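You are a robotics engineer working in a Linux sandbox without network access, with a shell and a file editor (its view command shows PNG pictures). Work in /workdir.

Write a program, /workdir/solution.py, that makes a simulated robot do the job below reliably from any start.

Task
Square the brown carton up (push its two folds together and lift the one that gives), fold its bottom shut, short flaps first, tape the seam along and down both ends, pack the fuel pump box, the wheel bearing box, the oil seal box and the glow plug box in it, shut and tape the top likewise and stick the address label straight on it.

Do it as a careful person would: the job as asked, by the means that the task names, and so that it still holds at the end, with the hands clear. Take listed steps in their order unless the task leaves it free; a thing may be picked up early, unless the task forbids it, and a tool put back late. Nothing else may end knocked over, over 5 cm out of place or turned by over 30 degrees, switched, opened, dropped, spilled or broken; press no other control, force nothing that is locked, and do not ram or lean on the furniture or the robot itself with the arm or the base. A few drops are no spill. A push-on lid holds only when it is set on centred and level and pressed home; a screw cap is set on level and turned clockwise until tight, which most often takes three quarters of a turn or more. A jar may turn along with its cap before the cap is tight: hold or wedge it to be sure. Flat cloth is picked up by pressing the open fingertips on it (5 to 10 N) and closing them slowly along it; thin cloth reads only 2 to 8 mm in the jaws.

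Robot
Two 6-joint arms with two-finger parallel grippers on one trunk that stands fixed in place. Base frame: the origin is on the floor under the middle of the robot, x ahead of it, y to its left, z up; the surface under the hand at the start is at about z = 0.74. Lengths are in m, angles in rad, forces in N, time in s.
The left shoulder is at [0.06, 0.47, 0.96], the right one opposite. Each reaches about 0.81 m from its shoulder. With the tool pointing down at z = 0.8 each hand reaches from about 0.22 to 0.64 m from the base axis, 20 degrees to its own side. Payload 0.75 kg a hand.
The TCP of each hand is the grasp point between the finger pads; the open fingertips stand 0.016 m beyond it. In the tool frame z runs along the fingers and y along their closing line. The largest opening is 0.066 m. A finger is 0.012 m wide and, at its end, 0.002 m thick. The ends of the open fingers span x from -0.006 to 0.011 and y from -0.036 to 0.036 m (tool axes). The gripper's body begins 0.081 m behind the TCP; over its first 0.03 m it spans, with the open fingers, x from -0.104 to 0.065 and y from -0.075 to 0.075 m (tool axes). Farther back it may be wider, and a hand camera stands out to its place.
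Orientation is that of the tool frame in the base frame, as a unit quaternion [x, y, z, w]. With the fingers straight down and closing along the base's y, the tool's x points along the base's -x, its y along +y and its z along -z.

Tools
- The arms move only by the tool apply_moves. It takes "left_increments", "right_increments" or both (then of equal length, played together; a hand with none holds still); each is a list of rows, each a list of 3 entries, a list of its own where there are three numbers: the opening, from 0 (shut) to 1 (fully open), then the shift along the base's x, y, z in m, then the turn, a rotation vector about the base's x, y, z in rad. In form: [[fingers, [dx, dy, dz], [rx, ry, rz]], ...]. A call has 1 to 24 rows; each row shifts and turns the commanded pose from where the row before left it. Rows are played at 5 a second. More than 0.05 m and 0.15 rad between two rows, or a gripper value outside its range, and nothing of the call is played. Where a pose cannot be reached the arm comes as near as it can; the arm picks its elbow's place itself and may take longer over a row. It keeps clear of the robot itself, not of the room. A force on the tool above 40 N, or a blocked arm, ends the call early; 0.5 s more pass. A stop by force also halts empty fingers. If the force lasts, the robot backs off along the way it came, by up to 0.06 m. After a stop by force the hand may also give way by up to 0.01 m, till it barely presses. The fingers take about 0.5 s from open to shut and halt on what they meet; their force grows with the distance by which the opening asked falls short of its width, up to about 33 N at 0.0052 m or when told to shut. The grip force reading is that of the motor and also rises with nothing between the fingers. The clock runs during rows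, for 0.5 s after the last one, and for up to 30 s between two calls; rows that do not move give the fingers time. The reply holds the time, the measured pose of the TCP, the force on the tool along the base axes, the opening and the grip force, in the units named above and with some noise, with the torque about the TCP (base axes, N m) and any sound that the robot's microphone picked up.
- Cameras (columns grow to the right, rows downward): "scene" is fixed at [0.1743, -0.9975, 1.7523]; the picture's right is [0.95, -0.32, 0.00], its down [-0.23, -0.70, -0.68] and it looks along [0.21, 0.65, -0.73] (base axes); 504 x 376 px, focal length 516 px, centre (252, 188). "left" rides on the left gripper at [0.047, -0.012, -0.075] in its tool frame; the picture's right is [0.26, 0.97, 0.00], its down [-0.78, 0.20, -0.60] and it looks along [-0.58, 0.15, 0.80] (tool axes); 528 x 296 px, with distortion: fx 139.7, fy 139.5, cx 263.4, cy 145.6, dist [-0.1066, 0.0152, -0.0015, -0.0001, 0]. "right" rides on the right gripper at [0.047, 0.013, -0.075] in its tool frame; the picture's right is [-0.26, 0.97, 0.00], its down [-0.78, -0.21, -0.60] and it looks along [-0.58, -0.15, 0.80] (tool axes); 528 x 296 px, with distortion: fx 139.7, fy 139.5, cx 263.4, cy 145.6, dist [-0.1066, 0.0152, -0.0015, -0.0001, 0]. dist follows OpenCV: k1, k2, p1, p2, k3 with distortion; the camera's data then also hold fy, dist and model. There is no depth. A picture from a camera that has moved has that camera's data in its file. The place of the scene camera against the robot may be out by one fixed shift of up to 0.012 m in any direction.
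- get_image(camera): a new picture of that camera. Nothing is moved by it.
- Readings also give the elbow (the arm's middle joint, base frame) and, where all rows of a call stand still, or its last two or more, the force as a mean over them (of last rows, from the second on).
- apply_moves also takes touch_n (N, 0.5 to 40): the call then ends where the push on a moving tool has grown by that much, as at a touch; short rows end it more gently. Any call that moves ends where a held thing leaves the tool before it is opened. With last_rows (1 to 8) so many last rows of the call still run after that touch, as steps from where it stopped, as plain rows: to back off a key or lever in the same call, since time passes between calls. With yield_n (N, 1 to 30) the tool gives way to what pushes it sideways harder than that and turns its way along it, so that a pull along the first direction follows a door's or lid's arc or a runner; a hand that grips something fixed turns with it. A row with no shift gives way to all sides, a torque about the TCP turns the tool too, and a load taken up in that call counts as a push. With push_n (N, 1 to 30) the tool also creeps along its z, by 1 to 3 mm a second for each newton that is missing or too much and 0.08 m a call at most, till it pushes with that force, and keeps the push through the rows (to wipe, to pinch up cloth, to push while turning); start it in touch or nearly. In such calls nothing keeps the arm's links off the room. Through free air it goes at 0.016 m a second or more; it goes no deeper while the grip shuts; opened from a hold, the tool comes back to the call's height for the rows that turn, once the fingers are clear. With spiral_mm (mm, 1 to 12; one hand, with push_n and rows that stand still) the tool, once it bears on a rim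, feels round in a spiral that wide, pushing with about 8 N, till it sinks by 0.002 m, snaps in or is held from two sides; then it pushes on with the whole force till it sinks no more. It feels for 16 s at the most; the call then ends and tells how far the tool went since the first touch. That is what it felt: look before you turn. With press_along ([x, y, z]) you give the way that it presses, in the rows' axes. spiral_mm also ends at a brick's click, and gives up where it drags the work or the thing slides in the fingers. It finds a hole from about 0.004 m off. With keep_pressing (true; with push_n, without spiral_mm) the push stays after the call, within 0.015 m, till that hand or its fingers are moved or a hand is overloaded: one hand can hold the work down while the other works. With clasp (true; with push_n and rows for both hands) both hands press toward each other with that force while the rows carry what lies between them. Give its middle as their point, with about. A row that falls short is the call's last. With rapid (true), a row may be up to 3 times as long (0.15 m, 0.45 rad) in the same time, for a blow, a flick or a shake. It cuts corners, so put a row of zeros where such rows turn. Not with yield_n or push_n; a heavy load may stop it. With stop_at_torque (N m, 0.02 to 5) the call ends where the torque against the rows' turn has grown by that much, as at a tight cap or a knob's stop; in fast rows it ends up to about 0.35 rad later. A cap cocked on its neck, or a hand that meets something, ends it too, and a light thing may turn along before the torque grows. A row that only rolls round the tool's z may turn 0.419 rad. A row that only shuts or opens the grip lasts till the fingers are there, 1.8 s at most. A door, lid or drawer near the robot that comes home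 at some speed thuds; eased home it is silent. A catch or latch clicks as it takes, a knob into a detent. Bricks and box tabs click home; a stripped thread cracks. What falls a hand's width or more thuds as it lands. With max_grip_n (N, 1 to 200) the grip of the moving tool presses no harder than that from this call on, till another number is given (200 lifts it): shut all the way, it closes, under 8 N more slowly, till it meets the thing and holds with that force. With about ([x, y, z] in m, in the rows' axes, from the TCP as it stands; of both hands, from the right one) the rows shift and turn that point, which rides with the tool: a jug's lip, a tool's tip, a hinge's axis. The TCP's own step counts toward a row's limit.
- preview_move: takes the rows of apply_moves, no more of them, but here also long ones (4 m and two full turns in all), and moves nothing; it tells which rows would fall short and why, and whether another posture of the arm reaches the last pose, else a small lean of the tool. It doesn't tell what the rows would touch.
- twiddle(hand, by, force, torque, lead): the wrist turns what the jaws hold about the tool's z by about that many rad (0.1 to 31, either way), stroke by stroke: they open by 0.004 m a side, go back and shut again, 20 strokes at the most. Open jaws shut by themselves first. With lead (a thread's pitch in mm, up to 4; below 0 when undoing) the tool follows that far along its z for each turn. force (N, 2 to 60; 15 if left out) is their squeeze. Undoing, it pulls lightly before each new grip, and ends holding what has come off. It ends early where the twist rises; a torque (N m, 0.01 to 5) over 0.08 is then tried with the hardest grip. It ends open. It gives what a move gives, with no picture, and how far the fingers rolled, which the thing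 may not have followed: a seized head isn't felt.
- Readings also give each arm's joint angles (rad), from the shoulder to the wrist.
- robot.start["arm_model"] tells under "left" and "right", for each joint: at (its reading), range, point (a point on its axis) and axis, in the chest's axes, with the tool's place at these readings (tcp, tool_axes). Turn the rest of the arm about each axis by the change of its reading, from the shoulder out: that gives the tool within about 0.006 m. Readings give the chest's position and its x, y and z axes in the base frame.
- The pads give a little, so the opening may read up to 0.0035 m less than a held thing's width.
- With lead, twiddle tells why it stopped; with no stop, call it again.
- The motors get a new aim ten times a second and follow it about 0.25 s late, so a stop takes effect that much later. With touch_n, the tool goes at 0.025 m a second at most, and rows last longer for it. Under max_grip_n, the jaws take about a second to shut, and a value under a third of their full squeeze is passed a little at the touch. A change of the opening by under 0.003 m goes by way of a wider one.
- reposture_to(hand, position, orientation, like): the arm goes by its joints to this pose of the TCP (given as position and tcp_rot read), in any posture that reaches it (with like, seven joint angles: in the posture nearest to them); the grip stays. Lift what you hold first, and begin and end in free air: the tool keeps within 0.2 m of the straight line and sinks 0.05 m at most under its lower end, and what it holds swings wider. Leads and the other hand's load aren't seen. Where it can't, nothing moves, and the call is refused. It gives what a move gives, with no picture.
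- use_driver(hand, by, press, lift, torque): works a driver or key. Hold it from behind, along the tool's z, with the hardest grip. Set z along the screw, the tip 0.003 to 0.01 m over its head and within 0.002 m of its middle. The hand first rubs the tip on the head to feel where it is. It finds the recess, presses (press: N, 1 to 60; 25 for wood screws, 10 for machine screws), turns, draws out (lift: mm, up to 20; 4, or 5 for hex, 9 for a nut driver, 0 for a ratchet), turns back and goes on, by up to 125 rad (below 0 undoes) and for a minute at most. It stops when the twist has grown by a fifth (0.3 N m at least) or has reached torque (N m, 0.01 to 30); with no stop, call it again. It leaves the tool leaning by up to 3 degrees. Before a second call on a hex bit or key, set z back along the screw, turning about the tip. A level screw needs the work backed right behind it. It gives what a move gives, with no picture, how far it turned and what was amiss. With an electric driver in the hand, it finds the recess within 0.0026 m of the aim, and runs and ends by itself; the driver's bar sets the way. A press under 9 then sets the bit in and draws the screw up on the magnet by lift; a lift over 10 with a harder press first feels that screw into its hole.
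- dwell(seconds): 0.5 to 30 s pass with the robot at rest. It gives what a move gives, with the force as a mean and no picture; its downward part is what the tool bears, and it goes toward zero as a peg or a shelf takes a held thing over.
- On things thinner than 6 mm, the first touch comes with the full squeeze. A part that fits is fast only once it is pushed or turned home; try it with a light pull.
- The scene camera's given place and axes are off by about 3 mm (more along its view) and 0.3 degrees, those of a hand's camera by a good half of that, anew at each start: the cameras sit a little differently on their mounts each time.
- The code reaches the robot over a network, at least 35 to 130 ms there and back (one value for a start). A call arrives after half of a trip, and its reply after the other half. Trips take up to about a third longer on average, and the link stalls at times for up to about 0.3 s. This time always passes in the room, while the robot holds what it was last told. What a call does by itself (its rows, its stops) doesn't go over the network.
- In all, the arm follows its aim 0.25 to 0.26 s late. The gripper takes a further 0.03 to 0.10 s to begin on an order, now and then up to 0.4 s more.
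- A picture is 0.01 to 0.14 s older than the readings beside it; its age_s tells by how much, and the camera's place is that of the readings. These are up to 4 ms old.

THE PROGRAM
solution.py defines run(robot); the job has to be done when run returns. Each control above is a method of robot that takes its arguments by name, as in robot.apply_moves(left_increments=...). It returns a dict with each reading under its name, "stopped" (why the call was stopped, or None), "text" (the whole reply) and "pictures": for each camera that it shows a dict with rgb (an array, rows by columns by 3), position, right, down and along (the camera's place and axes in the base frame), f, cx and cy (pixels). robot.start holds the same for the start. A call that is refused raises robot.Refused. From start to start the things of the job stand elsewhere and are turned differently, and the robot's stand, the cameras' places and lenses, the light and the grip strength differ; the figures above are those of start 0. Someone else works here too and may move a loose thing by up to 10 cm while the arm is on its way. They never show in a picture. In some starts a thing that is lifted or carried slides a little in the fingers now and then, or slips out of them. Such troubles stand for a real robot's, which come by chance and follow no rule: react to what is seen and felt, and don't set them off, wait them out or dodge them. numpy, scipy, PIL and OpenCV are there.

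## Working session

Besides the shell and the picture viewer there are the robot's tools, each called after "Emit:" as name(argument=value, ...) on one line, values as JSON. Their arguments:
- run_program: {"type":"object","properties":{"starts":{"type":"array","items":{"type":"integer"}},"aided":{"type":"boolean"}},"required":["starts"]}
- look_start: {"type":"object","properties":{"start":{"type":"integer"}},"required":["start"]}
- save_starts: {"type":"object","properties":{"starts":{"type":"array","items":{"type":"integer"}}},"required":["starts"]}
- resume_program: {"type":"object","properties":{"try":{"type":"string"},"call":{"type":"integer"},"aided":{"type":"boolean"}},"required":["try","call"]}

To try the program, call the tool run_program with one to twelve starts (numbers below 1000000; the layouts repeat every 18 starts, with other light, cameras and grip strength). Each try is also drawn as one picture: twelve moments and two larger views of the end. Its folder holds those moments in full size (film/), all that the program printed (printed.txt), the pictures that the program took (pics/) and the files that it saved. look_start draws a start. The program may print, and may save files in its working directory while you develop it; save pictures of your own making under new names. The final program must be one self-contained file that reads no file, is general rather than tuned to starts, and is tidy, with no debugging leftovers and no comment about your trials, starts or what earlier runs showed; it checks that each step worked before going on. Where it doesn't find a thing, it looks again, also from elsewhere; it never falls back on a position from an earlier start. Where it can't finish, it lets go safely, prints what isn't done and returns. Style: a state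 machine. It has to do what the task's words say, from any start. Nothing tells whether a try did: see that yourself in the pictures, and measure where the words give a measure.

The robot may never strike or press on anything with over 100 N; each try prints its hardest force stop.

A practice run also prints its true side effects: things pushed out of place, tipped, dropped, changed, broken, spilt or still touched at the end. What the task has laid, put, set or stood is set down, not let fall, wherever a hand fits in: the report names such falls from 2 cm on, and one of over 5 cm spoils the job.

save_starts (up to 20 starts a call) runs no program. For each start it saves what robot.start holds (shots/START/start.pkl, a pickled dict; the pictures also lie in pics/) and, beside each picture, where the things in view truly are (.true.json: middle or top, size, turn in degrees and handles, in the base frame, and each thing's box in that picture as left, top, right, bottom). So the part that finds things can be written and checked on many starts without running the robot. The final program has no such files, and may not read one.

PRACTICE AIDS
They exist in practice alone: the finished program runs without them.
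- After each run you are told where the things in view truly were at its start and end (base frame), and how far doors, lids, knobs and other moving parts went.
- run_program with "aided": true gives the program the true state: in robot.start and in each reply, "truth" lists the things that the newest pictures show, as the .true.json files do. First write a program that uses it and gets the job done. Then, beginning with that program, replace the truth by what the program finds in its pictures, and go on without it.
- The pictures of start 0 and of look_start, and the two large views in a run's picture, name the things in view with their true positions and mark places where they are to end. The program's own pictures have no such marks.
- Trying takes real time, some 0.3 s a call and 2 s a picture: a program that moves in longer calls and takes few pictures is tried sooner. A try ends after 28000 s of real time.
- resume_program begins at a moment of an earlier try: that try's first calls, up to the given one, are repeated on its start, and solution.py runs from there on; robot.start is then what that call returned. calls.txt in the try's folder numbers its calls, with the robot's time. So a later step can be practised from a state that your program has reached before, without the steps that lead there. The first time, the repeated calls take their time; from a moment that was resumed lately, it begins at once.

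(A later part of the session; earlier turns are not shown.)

```bash
cd /workdir; cat dev/harness.py; cat dev/shown.sh; cat dev/tile.py; cat dev/dry2.py; cat dev/offl.py
```

```text
# ======== DEV HARNESS ========
import pickle, os, builtins, time, traceback, json, sys
_LOG=open('log.txt','w')
def log(*a): builtins.print(*a,file=_LOG,flush=True)
def fm(v,d=0): return '('+','.join(f'{x:.{d}f}' for x in v)+')'
def mm(v): return fm(np.asarray(v)*1000)
class Spy:
    def __init__(s,robot,n=0):
        s.r=robot; s.n=n; s.start=robot.start; s.Refused=robot.Refused; s.last=robot.start; s.truth={}; s.rig=None; s.calls=[]; s.verbose=False; s.deep=0; s.tc=None; s.seen={}
        s.note(robot.start)
    def note(s,r):
        s.fresh={t['name']:t for t in r.get('truth',[]) or []}; s.truth.update(s.fresh)
    def __getattr__(s,name):
        if name not in('apply_moves','get_image','reposture_to','dwell','preview_move'): raise AttributeError(name)
        f=getattr(s.r,name)
        def call(**k):
            try: r=f(**k)
            except s.Refused as e: log('   REFUSED',name,str(e)[:200]); raise
            s.n+=1
            if name=='get_image':
                s.note(r); c=k['camera']
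                pickle.dump((c,r['pictures'][c],r.get('truth'),{a:v for a,v in s.last.items() if a not in('pictures','truth')}),open(f'p{s.n:04d}.pkl','wb'))
            else:
                s.last=r
                for l in r['text'].split('\n'):
                    if not re.match(r"(time_s|left_|right_|chest |(left|right) joints allow|heard: rip)",l): log(f'      NOTE #{s.n}',l[:220])
                if s.rig:
                    for a in s.rig.arms:
                        if name=='reposture_to' and k['hand']==a.side or a.side+'_increments' in k:
                            s.calls.append((s.n,name,a.side,a.command,a.trend.copy(),a.trim.copy(),a.aim_q-a.offsets.x,dict(a.loads),np.delete(r[a.side+'_joint angles'],2),r[a.side+'_contact_force'],r[a.side+'_torque'],r['time_s']))
            return r
        return call
def show(tag,*arms):
    for a in arms:
        sh,sw=difference(a.aim,a.frame); log(f'{tag} #{SPY.n} {a.side[0]} {mm(place(a.frame))} e{mm(sh)} r{fm(deg(sw))} F{fm(a.force)} w{a.width*1000:.1f} lee{leeway(a.q):.2f}')
class _P(pickle.Pickler):
    def persistent_id(s,o):
        if isinstance(o,Spy): return 'SPY'
        if isinstance(o,type) and globals().get(o.__name__) is o: return o.__name__
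class _U(pickle.Unpickler):
    def persistent_load(s,n): return globals()[n]
WALLS=('front','right','back','left')
def terr(t):
    n={'tape gun':'red tape gun'}.get(t.name,t.name); d=SPY.truth.get(n)
    if isinstance(t,FlatCarton):
        if 'brown carton back wall' not in SPY.truth or 'brown carton left wall' not in SPY.truth: return '?'
        a,b=[np.array(SPY.truth[f'brown carton {n} wall']['centre']) for n in('left','back')]; u=unit((b-a)*FLAT); x=vec(*(a+u*0.11)[:2],azimuth(u))
    elif d is None: return '?'
    else: x=vec(*d['centre'][:2],d['yaw'])
    return '(%.0f,%.0f,%.0f)'%(*(t.x-x)[:2]*1000,wrap((t.x-x)[2],t.symmetry))
def true_carton(things,guess=None):
    """true carton in its own numbering: UPPER = bottom flaps"""
    from scipy.optimize import least_squares
    c=Carton(np.eye(4),SPY.__dict__.get('th',2.0)); c.x[7:]=SPY.__dict__.get('fl',0); parts=[]
    for n,t in things.items():
        w=n.split()
        if n=='brown carton' and 'centre' in t: parts.append((0,None,t))
        elif n.startswith('brown carton') and 'now' in t:
            k=WALLS.index(w[2])
            if w[3]=='wall': parts.append((k,None,t)); c.x[6]=180-t['now'] if k==2 else t['now']
            else: e=int(w[3]=='top'); parts.append((k,e,t)); c.flaps[e,k]=t['now']
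    SPY.th,SPY.fl=c.x[6],c.x[7:].copy()
    if len(parts)<3: return None
    def res(x):
        c.put(pose(x[:3],spin(x[3:]))); m=c.walls()[0]
        return np.concatenate([(m[k] if e is None else c.flap_point(k,FLAP/2,end=e))-t['centre'] for k,e,t in parts])
    best=min((least_squares(res,np.r_[parts[0][2]['centre'],r]) for r in (vec(1.2,-1.2,-1.2),vec(0,0,2.5),vec(1.5,2.6,0))),key=lambda r:r.cost); res(best.x); c.n=len(parts)
    return c
def cstr(c):
    f=c.frame(); return f"o{mm(place(f))} az{azimuth(f[:3,0]):.0f} w{fm(f[:3,2],2)} th{c.x[6]:.0f} U{fm(c.flaps[0])} L{fm(c.flaps[1])}"
def truth(tag='',*cams):
    d={}
    for c in cams or ('scene',): SPY.get_image(camera=c); d.update(SPY.fresh)
    c=true_carton(d); log(f'   TRUTH {tag} #{SPY.n}',c and cstr(c)); return c
def mark(job,state):
    with open(f'job_{SPY.n}.pkl','wb') as f: _P(f).dump((job,state,SPY.truth))
    log(f"=== {state} at call {SPY.n} t={SPY.last['time_s']:.0f} cpu={time.process_time()-T0:.0f}")
    pickle.dump(SPY.calls,open('calls.pkl','wb'))
def begin(robot):
    global SPY,T0
    T0=time.process_time(); SPY=Spy(robot)
    if os.path.exists('/workdir/dev/resume.txt'):
        t,n=open('/workdir/dev/resume.txt').read().split(); SPY.n=int(n)
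        job,state,SPY.truth=_U(open(f'/workdir/runs/{t}/job_{n}.pkl','rb')).load()
    else:
        pickle.dump(robot.start,open('start.pkl','wb')); job,state=Job(SPY),'survey'
    SPY.rig=job.rig; return job,state
def report(job):
    log('  ',' '.join(f"{t.name[:4]} {getattr(t,'quality',0):.2f}{terr(t)}" for t in job.things)); log('  ',*[fm(deg(a.offsets.x),1) for a in job.rig.arms])

def cerr(job):
    """tracker against truth"""
    c=job.carton; t=true_carton(SPY.seen)
    if t is None: return 'no truth'
    if getattr(job,'flipped',False):
        t.put(t.frame()@pose(axes=spin(X*np.pi))); t.x[6]=180-t.x[6]; t.x[7:]=t.flaps[::-1][:,[2,1,0,3]].ravel().copy()
    if t.frame()[:3,0]@c.frame()[:3,0]<0: t.put(t.frame()@pose(axes=spin(Z*np.pi))); t.x[7:]=t.flaps[:,[2,3,0,1]].ravel().copy()
    sh,sw=difference(t.frame(),c.frame()); SPY.tc=t
    return f"{cstr(t)} | q{getattr(c,'quality',0):.2f} e{mm(sh)} r{fm(deg(sw))} th{c.x[6]-t.x[6]:+.0f} U{fm(c.flaps[0]-t.flaps[0])}"
def instrument():
    look,follow,again=Job.look,Job.follow,Job.find_again
    def look2(s,*cams):
        SPY.seen={}; out=[]
        for c in cams: out+=look(s,c); SPY.seen.update(SPY.fresh)
        SPY.shots=out; return out
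    def follow2(s,*a,**k):
        c=s.carton; prior=(c.frame(),c.x[6:].copy()); r=follow(s,*a,**k); log(f'  follow #{SPY.n}',cerr(s))
        t=getattr(SPY,'tc',None)
        with open(f'f{SPY.n:04d}.pkl','wb') as f: _P(f).dump((prior,a,k,t and (t.frame(),t.x[6:].copy()),[(x.rgb,) for x in []],[(a.offsets.x,) for a in s.rig.arms],{n:m.x for n,m in s.rig.mounts.items()}))
        return r
    def again2(s,t,*a,**k):
        d=again(s,t,*a,**k); log(f'  again #{SPY.n} {t.name} moved {d*1000:.0f} q{t.quality:.2f} at{mm(t.x[:2])}{t.x[2]:.0f} err{terr(t)}'); return d
    Job.look,Job.follow,Job.find_again=look2,follow2,again2
    def wrapm(name):
        f=getattr(Arm,name)
        def g(s,*a,**k):
            top=not getattr(SPY,'deep',0); SPY.deep=getattr(SPY,'deep',0)+1
            try: r=f(s,*a,**k)
            finally: SPY.deep-=1
            if top and SPY.verbose: show(f'    {name}:{sys._getframe(1).f_lineno-Job.__init__.__code__.co_firstlineno}',s)
            return r
        setattr(Arm,name,g)
    for n in ('move','shift','fingers','settle','feel','touch','press','travel','let_up','release'): wrapm(n)
def steps(robot,stop=(),verbose=(),skip=None):
    job,state=begin(robot); instrument(); state=skip or state
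    try:
        while hasattr(job,state) and state not in stop:
            SPY.verbose=state in verbose; nx=getattr(job,state)()
            if state=='survey': report(job); log('   edge',job.edge)
            state=nx; mark(job,state)
    except Trouble as e:
        log('TROUBLE',state,e); show('',*job.rig.arms); truth('trouble','scene','left','right')
    if job.rig.sounds: log('sounds',set(job.rig.sounds))
    return job
#!/bin/bash
# logs of all starts of the last run call
cd /workdir/runs; n=$(ls | tail -1 | cut -d_ -f1)
for d in ${n}_*; do echo "##### $d"; grep -E "${3:-.}" $d/log.txt | cut -c1-${2:-170} | tail -n ${1:-60}; tail -n 3 $d/printed.txt | cut -c1-200; done
#!/usr/bin/env python3
import sys,cv2,numpy as np,os
# tile.py out cols scale files...
out,cols,sc=sys.argv[1],int(sys.argv[2]),float(sys.argv[3])
ims=[]
for f in sys.argv[4:]:
    crop=None
    if '@' in f: f,c=f.split('@'); crop=list(map(int,c.split(',')))
    im=cv2.imread(f)
    if crop: im=im[crop[1]:crop[3],crop[0]:crop[2]]
    im=cv2.resize(im,None,fx=sc,fy=sc,interpolation=cv2.INTER_CUBIC if sc>1 else cv2.INTER_AREA)
    cv2.putText(im,os.path.basename(f)[:-4],(3,14),0,0.5,(0,255,255),1)
    ims.append(im)
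h=max(i.shape[0] for i in ims); w=max(i.shape[1] for i in ims)
rows=(len(ims)+cols-1)//cols
g=np.zeros((rows*h,cols*w,3),np.uint8)
for k,im in enumerate(ims): g[k//cols*h:k//cols*h+im.shape[0],k%cols*w:k%cols*w+im.shape[1]]=im
cv2.imwrite('/workdir/v/'+out+'.png',g)
"""kinematic dry run: python dry2.py layouts... ; perfect tracking, no vision"""
import glob,json,pickle,sys,time,os,traceback
exec(''.join(open(f).read() for f in sorted(glob.glob('/workdir/src/[0-9]*.py'))))
_o=open('/workdir/dev/offl.py').read().split('\n'); exec('\n'.join(_o[2:]))
WORLD=pickle.load(open('/workdir/dev/world.pkl','rb')) if os.path.exists('/workdir/dev/world.pkl') else {}
class St: pass
def note(rig,arms):
    for a in arms:
        a.read_q=a.aim_q.copy(); a.width=max(a.grip*OPENING,getattr(a,'fakew',0.0024))
        St.lee[a.side]=min(St.lee[a.side],leeway(a.aim_q))
    b=[a.balls(a.aim_q) for a in rig.arms]
    e=[x[:42] for x in b] if St.state in('square_up','flip','stand_up') else b
    St.gap=min(St.gap,(norm(e[0][:,None,:3]-e[1][:,:3],axis=2)-e[0][:,None,3]-e[1][:,3]).min())
    if St.state in('square_up','stand_up'): b=e
    d=distance_to([STAND]); St.stand=min(St.stand,min((d(x[:,:3])-x[:,3]).min() for x in b))
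    j=St.job; ts=[t for t in j.standing() if t is not j.carton and t is not j.flat and t is not getattr(j,'target',None)]
    for t in ts:
        d=distance_to(t.blocks()); g=min((d(x[:,:3])-x[:,3]).min() for x in b)
        if g<St.th[0]: St.th=(g,t.name[:4])
def play(s,joints):
    for qs in zip(*joints.values()):
        for a,q in zip(joints,qs): a.aim_q=np.array(q)
        note(s,joints); St.rows+=1
Rig.play=play; Rig.send=lambda s,c:None
def rep(s,q): s.aim_q=q; s.read_q=q.copy(); St.rep+=1
Arm.reposture=rep; Arm.settle=lambda *a,**k:None
def feel(s,d,limit,*a,**k): s.shift(d*limit*0.45); return True
Arm.feel=feel
Job.follow=lambda *a,**k:None; Job.find_again=lambda *a,**k:0.0; Job.look=lambda *a:[]
if os.path.exists('/workdir/dev/drypatch.py'): exec(open('/workdir/dev/drypatch.py').read())
def dry(k,verbose):
    st=pickle.load(open(f'/workdir/shots/{k}/start.pkl','rb')); job=St.job=Job(Fake(st)); th=truth_of(k); job.rig.robot.dwell=lambda **k:st
    job.eye=np.array(st['pictures']['scene']['position']); job.edge=bench_edge([job.rig.shot('scene',st['pictures']['scene'])])
    for t in job.things:
        x=true_x(t,th); x=WORLD.get(k,{}).get(t.name) if x is None else x
        t.found=True; t.x=np.array(x if x is not None else (0.5,-0.55,8) if t is job.gun else (0.79,-0.2,-90),float)
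    for a in job.rig.arms: a.aim_q=a.read_q=a.posture_for([pose((0.36,-0.27*SIDES[a.side],1.03),leaning(0,10))])[0]
    state='lay_out'; out=f'{k} edge {job.edge:.3f}: '; n=0
    while hasattr(job,state) and n<60:
        St.lee={'left':9,'right':9}; St.gap=St.stand=9; St.th=(9,''); St.rep=St.rows=0; St.state=state; n+=1
        try: nx=getattr(job,state)()
        except Trouble as e: out+=f'\n   !! {state}: {e} line {[f.lineno for f in traceback.extract_tb(e.__traceback__)][1]}'; break
        if verbose or min(St.lee.values())<0.08 or St.gap<0.012 or St.stand<0.0 or St.th[0]<0.008:
            out+=f"\n   {state}: lee {min(St.lee['left'],1):.2f} {min(St.lee['right'],1):.2f} arms {min(St.gap,1)*1000:.0f} stand {min(St.stand,1)*1000:.0f} {St.th[1]} {min(St.th[0],1)*1000:.0f} rep {St.rep} rows {St.rows}"
        if nx=='fold_short' and state=='stand_up': out+=f' at {mm(place(job.carton.frame())[:2])} flat {mm(job.flat.x[:2])}'
        state=nx
    print(out,flush=True)
if __name__=='__main__':
    v='-v' in sys.argv
    for k in [int(a) for a in sys.argv[1:] if a!='-v'] or range(18): dry(k,v)
import glob,json,pickle,sys,time,os
exec(''.join(open(f).read() for f in sorted(glob.glob('/workdir/src/[1-5]*.py'))))
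def fm(v,d=0): return '('+','.join(f'{x:.{d}f}' for x in v)+')'
def mm(v): return fm(np.asarray(v)*1000)
class Fake:
    def __init__(s,st): s.start=st
def mkrig(rd): return Rig(Fake(rd),lambda:[])
def mkshot(rig,cam,pic,rd): rig.read(rd); return rig.shot(cam,pic)
def truth_of(k):
    th={}
    for g in glob.glob(f'/workdir/shots/{k%18}/pics/*.true.json'):
        t=json.load(open(g)); t=t.get('things',t)
        for x in t: th[x['name']]=x
    return th
def true_x(thing,th):
    if isinstance(thing,FlatCarton):
        if 'brown carton back wall' in th and 'brown carton left wall' in th:
            a,b=[np.array(th[f'brown carton {n} wall']['centre']) for n in('left','back')]; u=unit((b-a)*FLAT)
            return vec(*(a+u*0.11)[:2],azimuth(u))
        t=th.get('brown carton')
        return t and vec(*(np.array(t['centre'])+heading(t['yaw'])*0.075)[:2],t['yaw'])
    t=th.get(thing.name)
    return t and vec(*t['centre'][:2],t['yaw'])
def err(thing,th):
    t=true_x(thing,th)
    return '?' if t is None else '(%.0f,%.0f,%.0f)'%(*(thing.x-t)[:2]*1000,wrap((thing.x-t)[2],thing.symmetry))
def draw(shot,things,name,sc=2,others=()):
    ev=Evidence(things,[shot],[],5,others); im=cv2.resize(shot.rgb[...,::-1],None,fx=sc,fy=sc,interpolation=cv2.INTER_CUBIC)
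    for u,s in zip(ev.pixels,ev.support() if len(ev.edge) else []): cv2.circle(im,tuple(np.round((u+0.5)*sc-0.5).astype(int)),1,(0,255,0) if s>0.5 else (255,0,255),-1)
    cv2.imwrite(name,im)
def load(run): return [(int(os.path.basename(f)[1:5]),*pickle.load(open(f,'rb'))) for f in sorted(glob.glob(f'/workdir/runs/{run}/p0*.pkl'))]
def everything(): return [FlatCarton('carton'),Gun('red tape gun'),Leaflet('leaflet'),Feeder('address label'),*map(Box,BOXES)]
```

```bash
cd /workdir; cat dev/lib1.py; ls runs | tail -30
```

```text
import time, pickle, cv2, re, glob, builtins, os
from scipy.optimize import least_squares
_LOG=open('log.txt','w')
def print(*a,**k): builtins.print(*a,file=_LOG,flush=True,**k)
DOWN=np.array([[-1.,0,0],[0,1,0],[0,0,-1]]); X,Y,Z=np.eye(3); rad=np.radians; deg=np.degrees
def V(*a): return np.array(a,float)
def rv(R): return Rot.from_matrix(R).as_rotvec()
def mat(v): return Rot.from_rotvec(v).as_matrix()
def unit(v):
    v=np.asarray(v,float); return v/np.linalg.norm(v)
def frame(z,y):
    z=unit(z); y=np.asarray(y,float); y=unit(y-z*(y@z)); return np.column_stack([np.cross(y,z),y,z])
def fm(v,d=0): return '('+','.join(f'{x:.{d}f}' for x in v)+')'
def mm(v): return fm(np.asarray(v)*1000)
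def tool(az,tilt,roll=0.0): return Rz(rad(az))@Ry(-rad(tilt))@DOWN@Rz(rad(roll))
def hdir(az): return V(np.cos(rad(az)),np.sin(rad(az)),0)
def tip(p,R): return np.asarray(p,float)-R[:,2]*0.016
def low(p,R,g=1.0):
    y=R[:,1]*(1 if R[2,1]<0 else -1)
    return np.asarray(p,float)-R[:,2]*0.016-y*0.033*g
def ik_near(side,p,R,q0):
    s=SIGN[side]; w=np.asarray(p)-R[:,2]*HAND-SH[side]
    az=np.arctan2(w[1],w[0]); r=np.hypot(w[0],w[1]); d=np.linalg.norm(w)
    c=(d*d-UP*UP-FORE*FORE)/(2*UP*FORE)
    if abs(c)>1: return None
    b=np.arccos(c); a=np.arctan2(r,w[2])-np.arctan2(FORE*np.sin(b),UP+FORE*np.cos(b))
    q1=a-OFF; q2=b+OFF
    M=(Rz(az)@Ry(q1+q2)).T@R
    best=None
    for sg in (1,-1):
        q4=sg*np.arccos(np.clip(M[2,2],-1,1))
        q3=np.arctan2(sg*M[1,2],sg*M[0,2]); q5=np.arctan2(sg*M[2,1],-sg*M[2,0])
        q=np.array([s*az,q1,q2,s*q3,q4,s*q5]); q=q0+(q-q0+np.pi)%(2*np.pi)-np.pi
        if best is None or np.abs(q-q0).sum()<np.abs(best-q0).sum(): best=q
    return best
def margin(q): return min((q-LIM[:,0]).min(),(LIM[:,1]-q).min(),abs(q[4]),q[2]-OFF)
def follow(side,q,poses):
    """least margin along straight moves through poses, and the last joints"""
    m=9.0; p0,R0=fk(side,q)
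    for p1,R1,*_ in poses:
        dr=rv(R1@R0.T); n=int(max(1,np.linalg.norm(p1-p0)/0.02,np.linalg.norm(dr)/0.06))
        for i in range(1,n+1):
            q2=ik_near(side,p0+(p1-p0)*i/n,mat(dr*i/n)@R0,q)
            if q2 is None: return -1.0,q
            if np.abs(q2-q).max()>0.6: return -2.0,q2
            q=q2; m=min(m,margin(q))
            if m<0: return m,q
        p0,R0=p1,R1
    return m,q
class Bot:
    def __init__(s,robot):
        s.r=robot; s.last=robot.start; s.n=0; s.quiet=False; s.ctx={}
        s.cmd={h:list(s.meas(h)) for h in ('left','right')}
        s.grip={h:min(1.0,s.last[h+'_gripper_width']/0.066) for h in ('left','right')}
        s.hist=[]
        if os.path.exists('/workdir/dev/resume.txt'):
            t,n=open('/workdir/dev/resume.txt').read().split(); s.n=int(n)
            s.hist=[h for h in pickle.load(open(f'/workdir/runs/{t}/states.pkl','rb')) if h[0]<=s.n]
            _,s.cmd,s.grip,s.ctx,s.last=pickle.loads(pickle.dumps(s.hist[-1]))
    def save(s):
        s.hist.append(pickle.loads(pickle.dumps((s.n,s.cmd,s.grip,s.ctx,{k:v for k,v in s.last.items() if k not in('pictures','truth')}))))
        pickle.dump(s.hist,open('states.pkl','wb'))
    def mark(s,name): s.save(); print(f'=== {name} at call {s.n}')
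    def meas(s,h): return np.array(s.last[h+'_position']),Rot.from_quat(s.last[h+'_tcp_rot']).as_matrix()
    def q(s,h): return six(s.last[h+'_joint angles'])
    def F(s,h): return np.array(s.last[h+'_contact_force'])
    def width(s,h): return s.last[h+'_gripper_width']
    def move(s,step=0.04,turn=0.14,tag='',hold=0,**kw):
        """each hand: one target (p,R,g) or a list of them"""
        tg={h:kw.pop(h) for h in ('left','right') if h in kw}
        for h in tg:
            out=[]; cur=[*s.cmd[h],s.grip[h]]
            for t in (tg[h] if isinstance(tg[h],list) else [tg[h]]):
                t=list(t)+[None]*2; cur=[c if v is None else (np.asarray(v,float) if i<2 else v) for i,(c,v) in enumerate(zip(cur,t))]; out.append(cur)
            tg[h]=out
            m,q=follow(h,s.q(h),out)
            if m<0.05: print('   PATH',tag,h,round(m,2),fm(q,2))
        k=max(len(t) for t in tg.values()); rows={h:[] for h in tg}; prev={h:[*s.cmd[h],s.grip[h]] for h in tg}
        for j in range(k):
            nx={h:t[min(j,len(t)-1)] for h,t in tg.items()}
            d={h:(nx[h][0]-prev[h][0],rv(nx[h][1]@prev[h][1].T)) for h in tg}
            n=int(max(max(1,np.ceil(np.linalg.norm(a)/step),np.ceil(np.linalg.norm(b)/turn)) for a,b in d.values()))
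            for h in tg: rows[h]+=[[float(prev[h][2]+(nx[h][2]-prev[h][2])*(i+1)/n),(d[h][0]/n).tolist(),(d[h][1]/n).tolist()] for i in range(n)]
            prev=nx
        for h in tg: rows[h]+=[[float(prev[h][2]),[0,0,0],[0,0,0]]]*hold
        for i in range(0,len(rows[h]),24):
            s.last=s.r.apply_moves(**{h+'_increments':rows[h][i:i+24] for h in tg},**kw)
            s.n+=1; s.notes()
            if s.last['stopped']: break
        for h,t in prev.items():
            s.cmd[h]=[t[0],t[1]]; s.grip[h]=t[2]
            p,R=s.meas(h)
            if not s.quiet: print(f"{tag} #{s.n} {h[0]} {mm(p)} e{mm(p-t[0])} r{fm(deg(rv(R@t[1].T)))} F{fm(s.F(h))} w{s.width(h)*1000:.1f} {s.last['stopped'] or ''}")
            if s.last['stopped'] or any(k.startswith(h+' hand out of reach') for k in s.last): s.cmd[h]=[p,R]
        s.save()
        if any('out of reach' in k for k in s.last): raise RuntimeError('short')
        return s.last
    def by(s,h,d,g=None,**kw): return s.move(**{h:(s.cmd[h][0]+d,None,g)},**kw)
    def notes(s):
        for l in s.last['text'].split('\n'):
            if not re.match(r"(time_s|left_|right_|chest |(left|right) joints allow)",l): print('      NOTE',l[:200])
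    def pic(s,c):
        r=s.r.get_image(camera=c); s.n+=1; s.save()
        pickle.dump((c,r['pictures'][c],r.get('truth'),{k:v for k,v in s.last.items() if k not in('pictures','truth')}),open(f'p{s.n:04d}.pkl','wb'))
        return r
    def goto(s,h,poses,g=None,tag=''):
        """joint move to poses[0] in a posture from which the rest can be followed"""
        p,R=poses[0][:2]
        c=[(min(follow(h,q,poses[1:])[0],margin(q),0.4)-0.01*np.abs(q-s.q(h)).sum(),q) for q in ik(h,p,R)]
        if not c: print('   NO IK',h,mm(p)); raise RuntimeError('no ik')
        m,q=max(c,key=lambda t:t[0])
        s.last=s.r.reposture_to(hand=h,position=[float(v) for v in p],orientation=Rot.from_matrix(R).as_quat().tolist(),like=np.insert(q,2,0).tolist()); s.n+=1; s.notes()
        s.cmd[h]=[np.asarray(p,float),R]; s.save()
        print(f"{tag} #{s.n} {h[0]} J {mm(s.meas(h)[0])} e{mm(s.meas(h)[0]-p)} q{fm(s.q(h),2)} margin {m:.2f}")
        if g is not None and g!=s.grip[h]: s.move(**{h:(None,None,g)})
    def settle(s,n=4,tol=0.001,tag='',**tg):
        """drive the measured pose to the target"""
        qt,s.quiet=s.quiet,True
        for i in range(n):
            e={h:(t[0]-s.meas(h)[0],rv(t[1]@s.meas(h)[1].T)) for h,t in tg.items()}
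            if all(np.abs(a).max()<tol and np.abs(b).max()<0.02 for a,b in e.values()): break
            s.move(**{h:(s.cmd[h][0]+a*0.8,mat(b*0.5)@s.cmd[h][1]) for h,(a,b) in e.items()})
        s.quiet=qt
        for h,t in tg.items(): print(f"{tag} #{s.n} {h[0]} settled {i} off{mm(s.meas(h)[0]-t[0])} r{fm(deg(rv(s.meas(h)[1]@t[1].T)))} F{fm(s.F(h))}")
    def feel(s,h,d=-Z,step=0.004,lim=6.0,n=20):
        qt,s.quiet=s.quiet,True
        for i in range(n):
            s.by(h,d*step)
            if -s.F(h)@d>lim: break
        s.quiet=qt; print(f'feel #{s.n}',h,mm(s.meas(h)[0]),'e',mm(s.meas(h)[0]-s.cmd[h][0]),fm(s.F(h)))
LONG,SHORT,T,FLAP=0.22,0.15,0.0035,0.076
WALLS=('front','right','back','left'); HALF={'front':0.0505,'back':0.0505,'left':0.047,'right':0.047}
class Carton:
    """o: middle; R: columns u (A to B), n, w (toward the bottom flaps)"""
    def __init__(s,o,R,th,fl=None): s.o,s.R,s.th,s.fl=o,R,th,fl or {}
    def corner(s,k,w=0.0):
        e=V(np.cos(rad(s.th)),np.sin(rad(s.th)),0)*SHORT/2; a=X*LONG/2
        return s.o+s.R@([-a-e,a-e,a+e,-a+e]['ABCD'.index(k) if isinstance(k,str) else k%4]+Z*w)
    def wall(s,n):
        i=WALLS.index(n); P,Q=s.corner(i),s.corner(i+1); e=unit(Q-P); out=np.cross(e,s.R[:,2])
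        return (P+Q)/2+out*T/2,e,out
    def flap(s,n,end,r=FLAP,a=None,along=0.0):
        c,e,out=s.wall(n); w=s.R[:,2]*(1 if end=='bottom' else -1); a=rad(s.fl.get((n,end),0.0) if a is None else a)
        return c+w*HALF[n]+(w*np.cos(a)-out*np.sin(a))*r+e*along
def truth(b,tag='',cams=('scene',)):
    d={}
    for c in cams: d.update({t['name']:t for t in b.pic(c).get('truth',[])})
    b.things=d; old=b.ctx.get('c'); fl=dict(old[3]) if old else {}; th=old[2] if old else 2.0
    parts=[]
    for n,t in d.items():
        w=n.split()
        if n=='brown carton': parts.append(('front',None,t))
        elif n.startswith('brown carton') and 'now' in t:
            if w[3]=='wall': parts.append((w[2],None,t)); th=180-t['now'] if w[2]=='back' else t['now']
            else: parts.append((w[2],w[3],t)); fl[w[2],w[3]]=t['now']
    if not parts: print('   no carton seen'); return Carton(*old) if old else None
    def res(x):
        c=Carton(x[:3],mat(x[3:]),th,fl); r=[]
        for n,end,t in parts:
            r+=list((c.wall(n)[0] if end is None else c.flap(n,end,FLAP/2))-t['centre'])
        return r
    best=min((least_squares(res,np.r_[parts[0][2]['centre'],rv(R0)]) for R0 in ([old[1]] if old else [])+[np.column_stack([-Y,Z,-X]),np.column_stack([-Y,X,Z])]),key=lambda r:r.cost)
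    c=Carton(best.x[:3],mat(best.x[3:]),th,fl); b.ctx['c']=(c.o,c.R,th,fl); b.save()
    print(f"   TRUTH {tag} #{b.n} o{mm(c.o)} u{fm(c.R[:,0],2)} az{deg(np.arctan2(c.R[1,0],c.R[0,0])):.0f} w{fm(c.R[:,2],2)} th={th:.1f} "+' '.join(f'{n[0]}{e[0]}={a:.0f}' for (n,e),a in sorted(fl.items()) if abs(a)>0.7)+f' [{len(parts)} {np.abs(best.fun).max()*1000:.0f}]')
    return c
def axes(al,inc):
    u=hdir(al); ax=hdir(al+90); w=-ax*np.cos(rad(inc))+Z*np.sin(rad(inc)); return np.column_stack([u,np.cross(w,u),w])
def flaphand(A,psi,cam=-1):
    u,n,w=A.T; z=-w*np.cos(rad(psi))-u*np.sin(rad(psi)); R=frame(z,n)
    return R if R[:,0]@u*cam>0 else frame(z,-n)
def azim(v): return deg(np.arctan2(v[1],v[0]))

DQ={'left':rad([1.8,1.0,-0.8,-3.9,-0.7,-0.1]),'right':rad([0.5,0.5,-0.6,-0.5,-0.8,-1.8])}
def cmdpose(h,p,R,q):
    q=ik_near(h,p,R,q); return fk(h,q-DQ[h])
def truepose(b,h): return fk(h,b.q(h)+DQ[h])
034_start1
035_start1
036_start1
037_start1
038_start1
039_start1
040_start1
041_start1
042_start1
043_start1
044_start1
045_start1
046_start1
047_start1
048_start1
049_start1
050_start1
050_start14
050_start4
051_start1
052_start1
053_start0
054_start4
055_start4
056_start4
057_start4
058_start12
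058_start4
059_start12
059_start4
```

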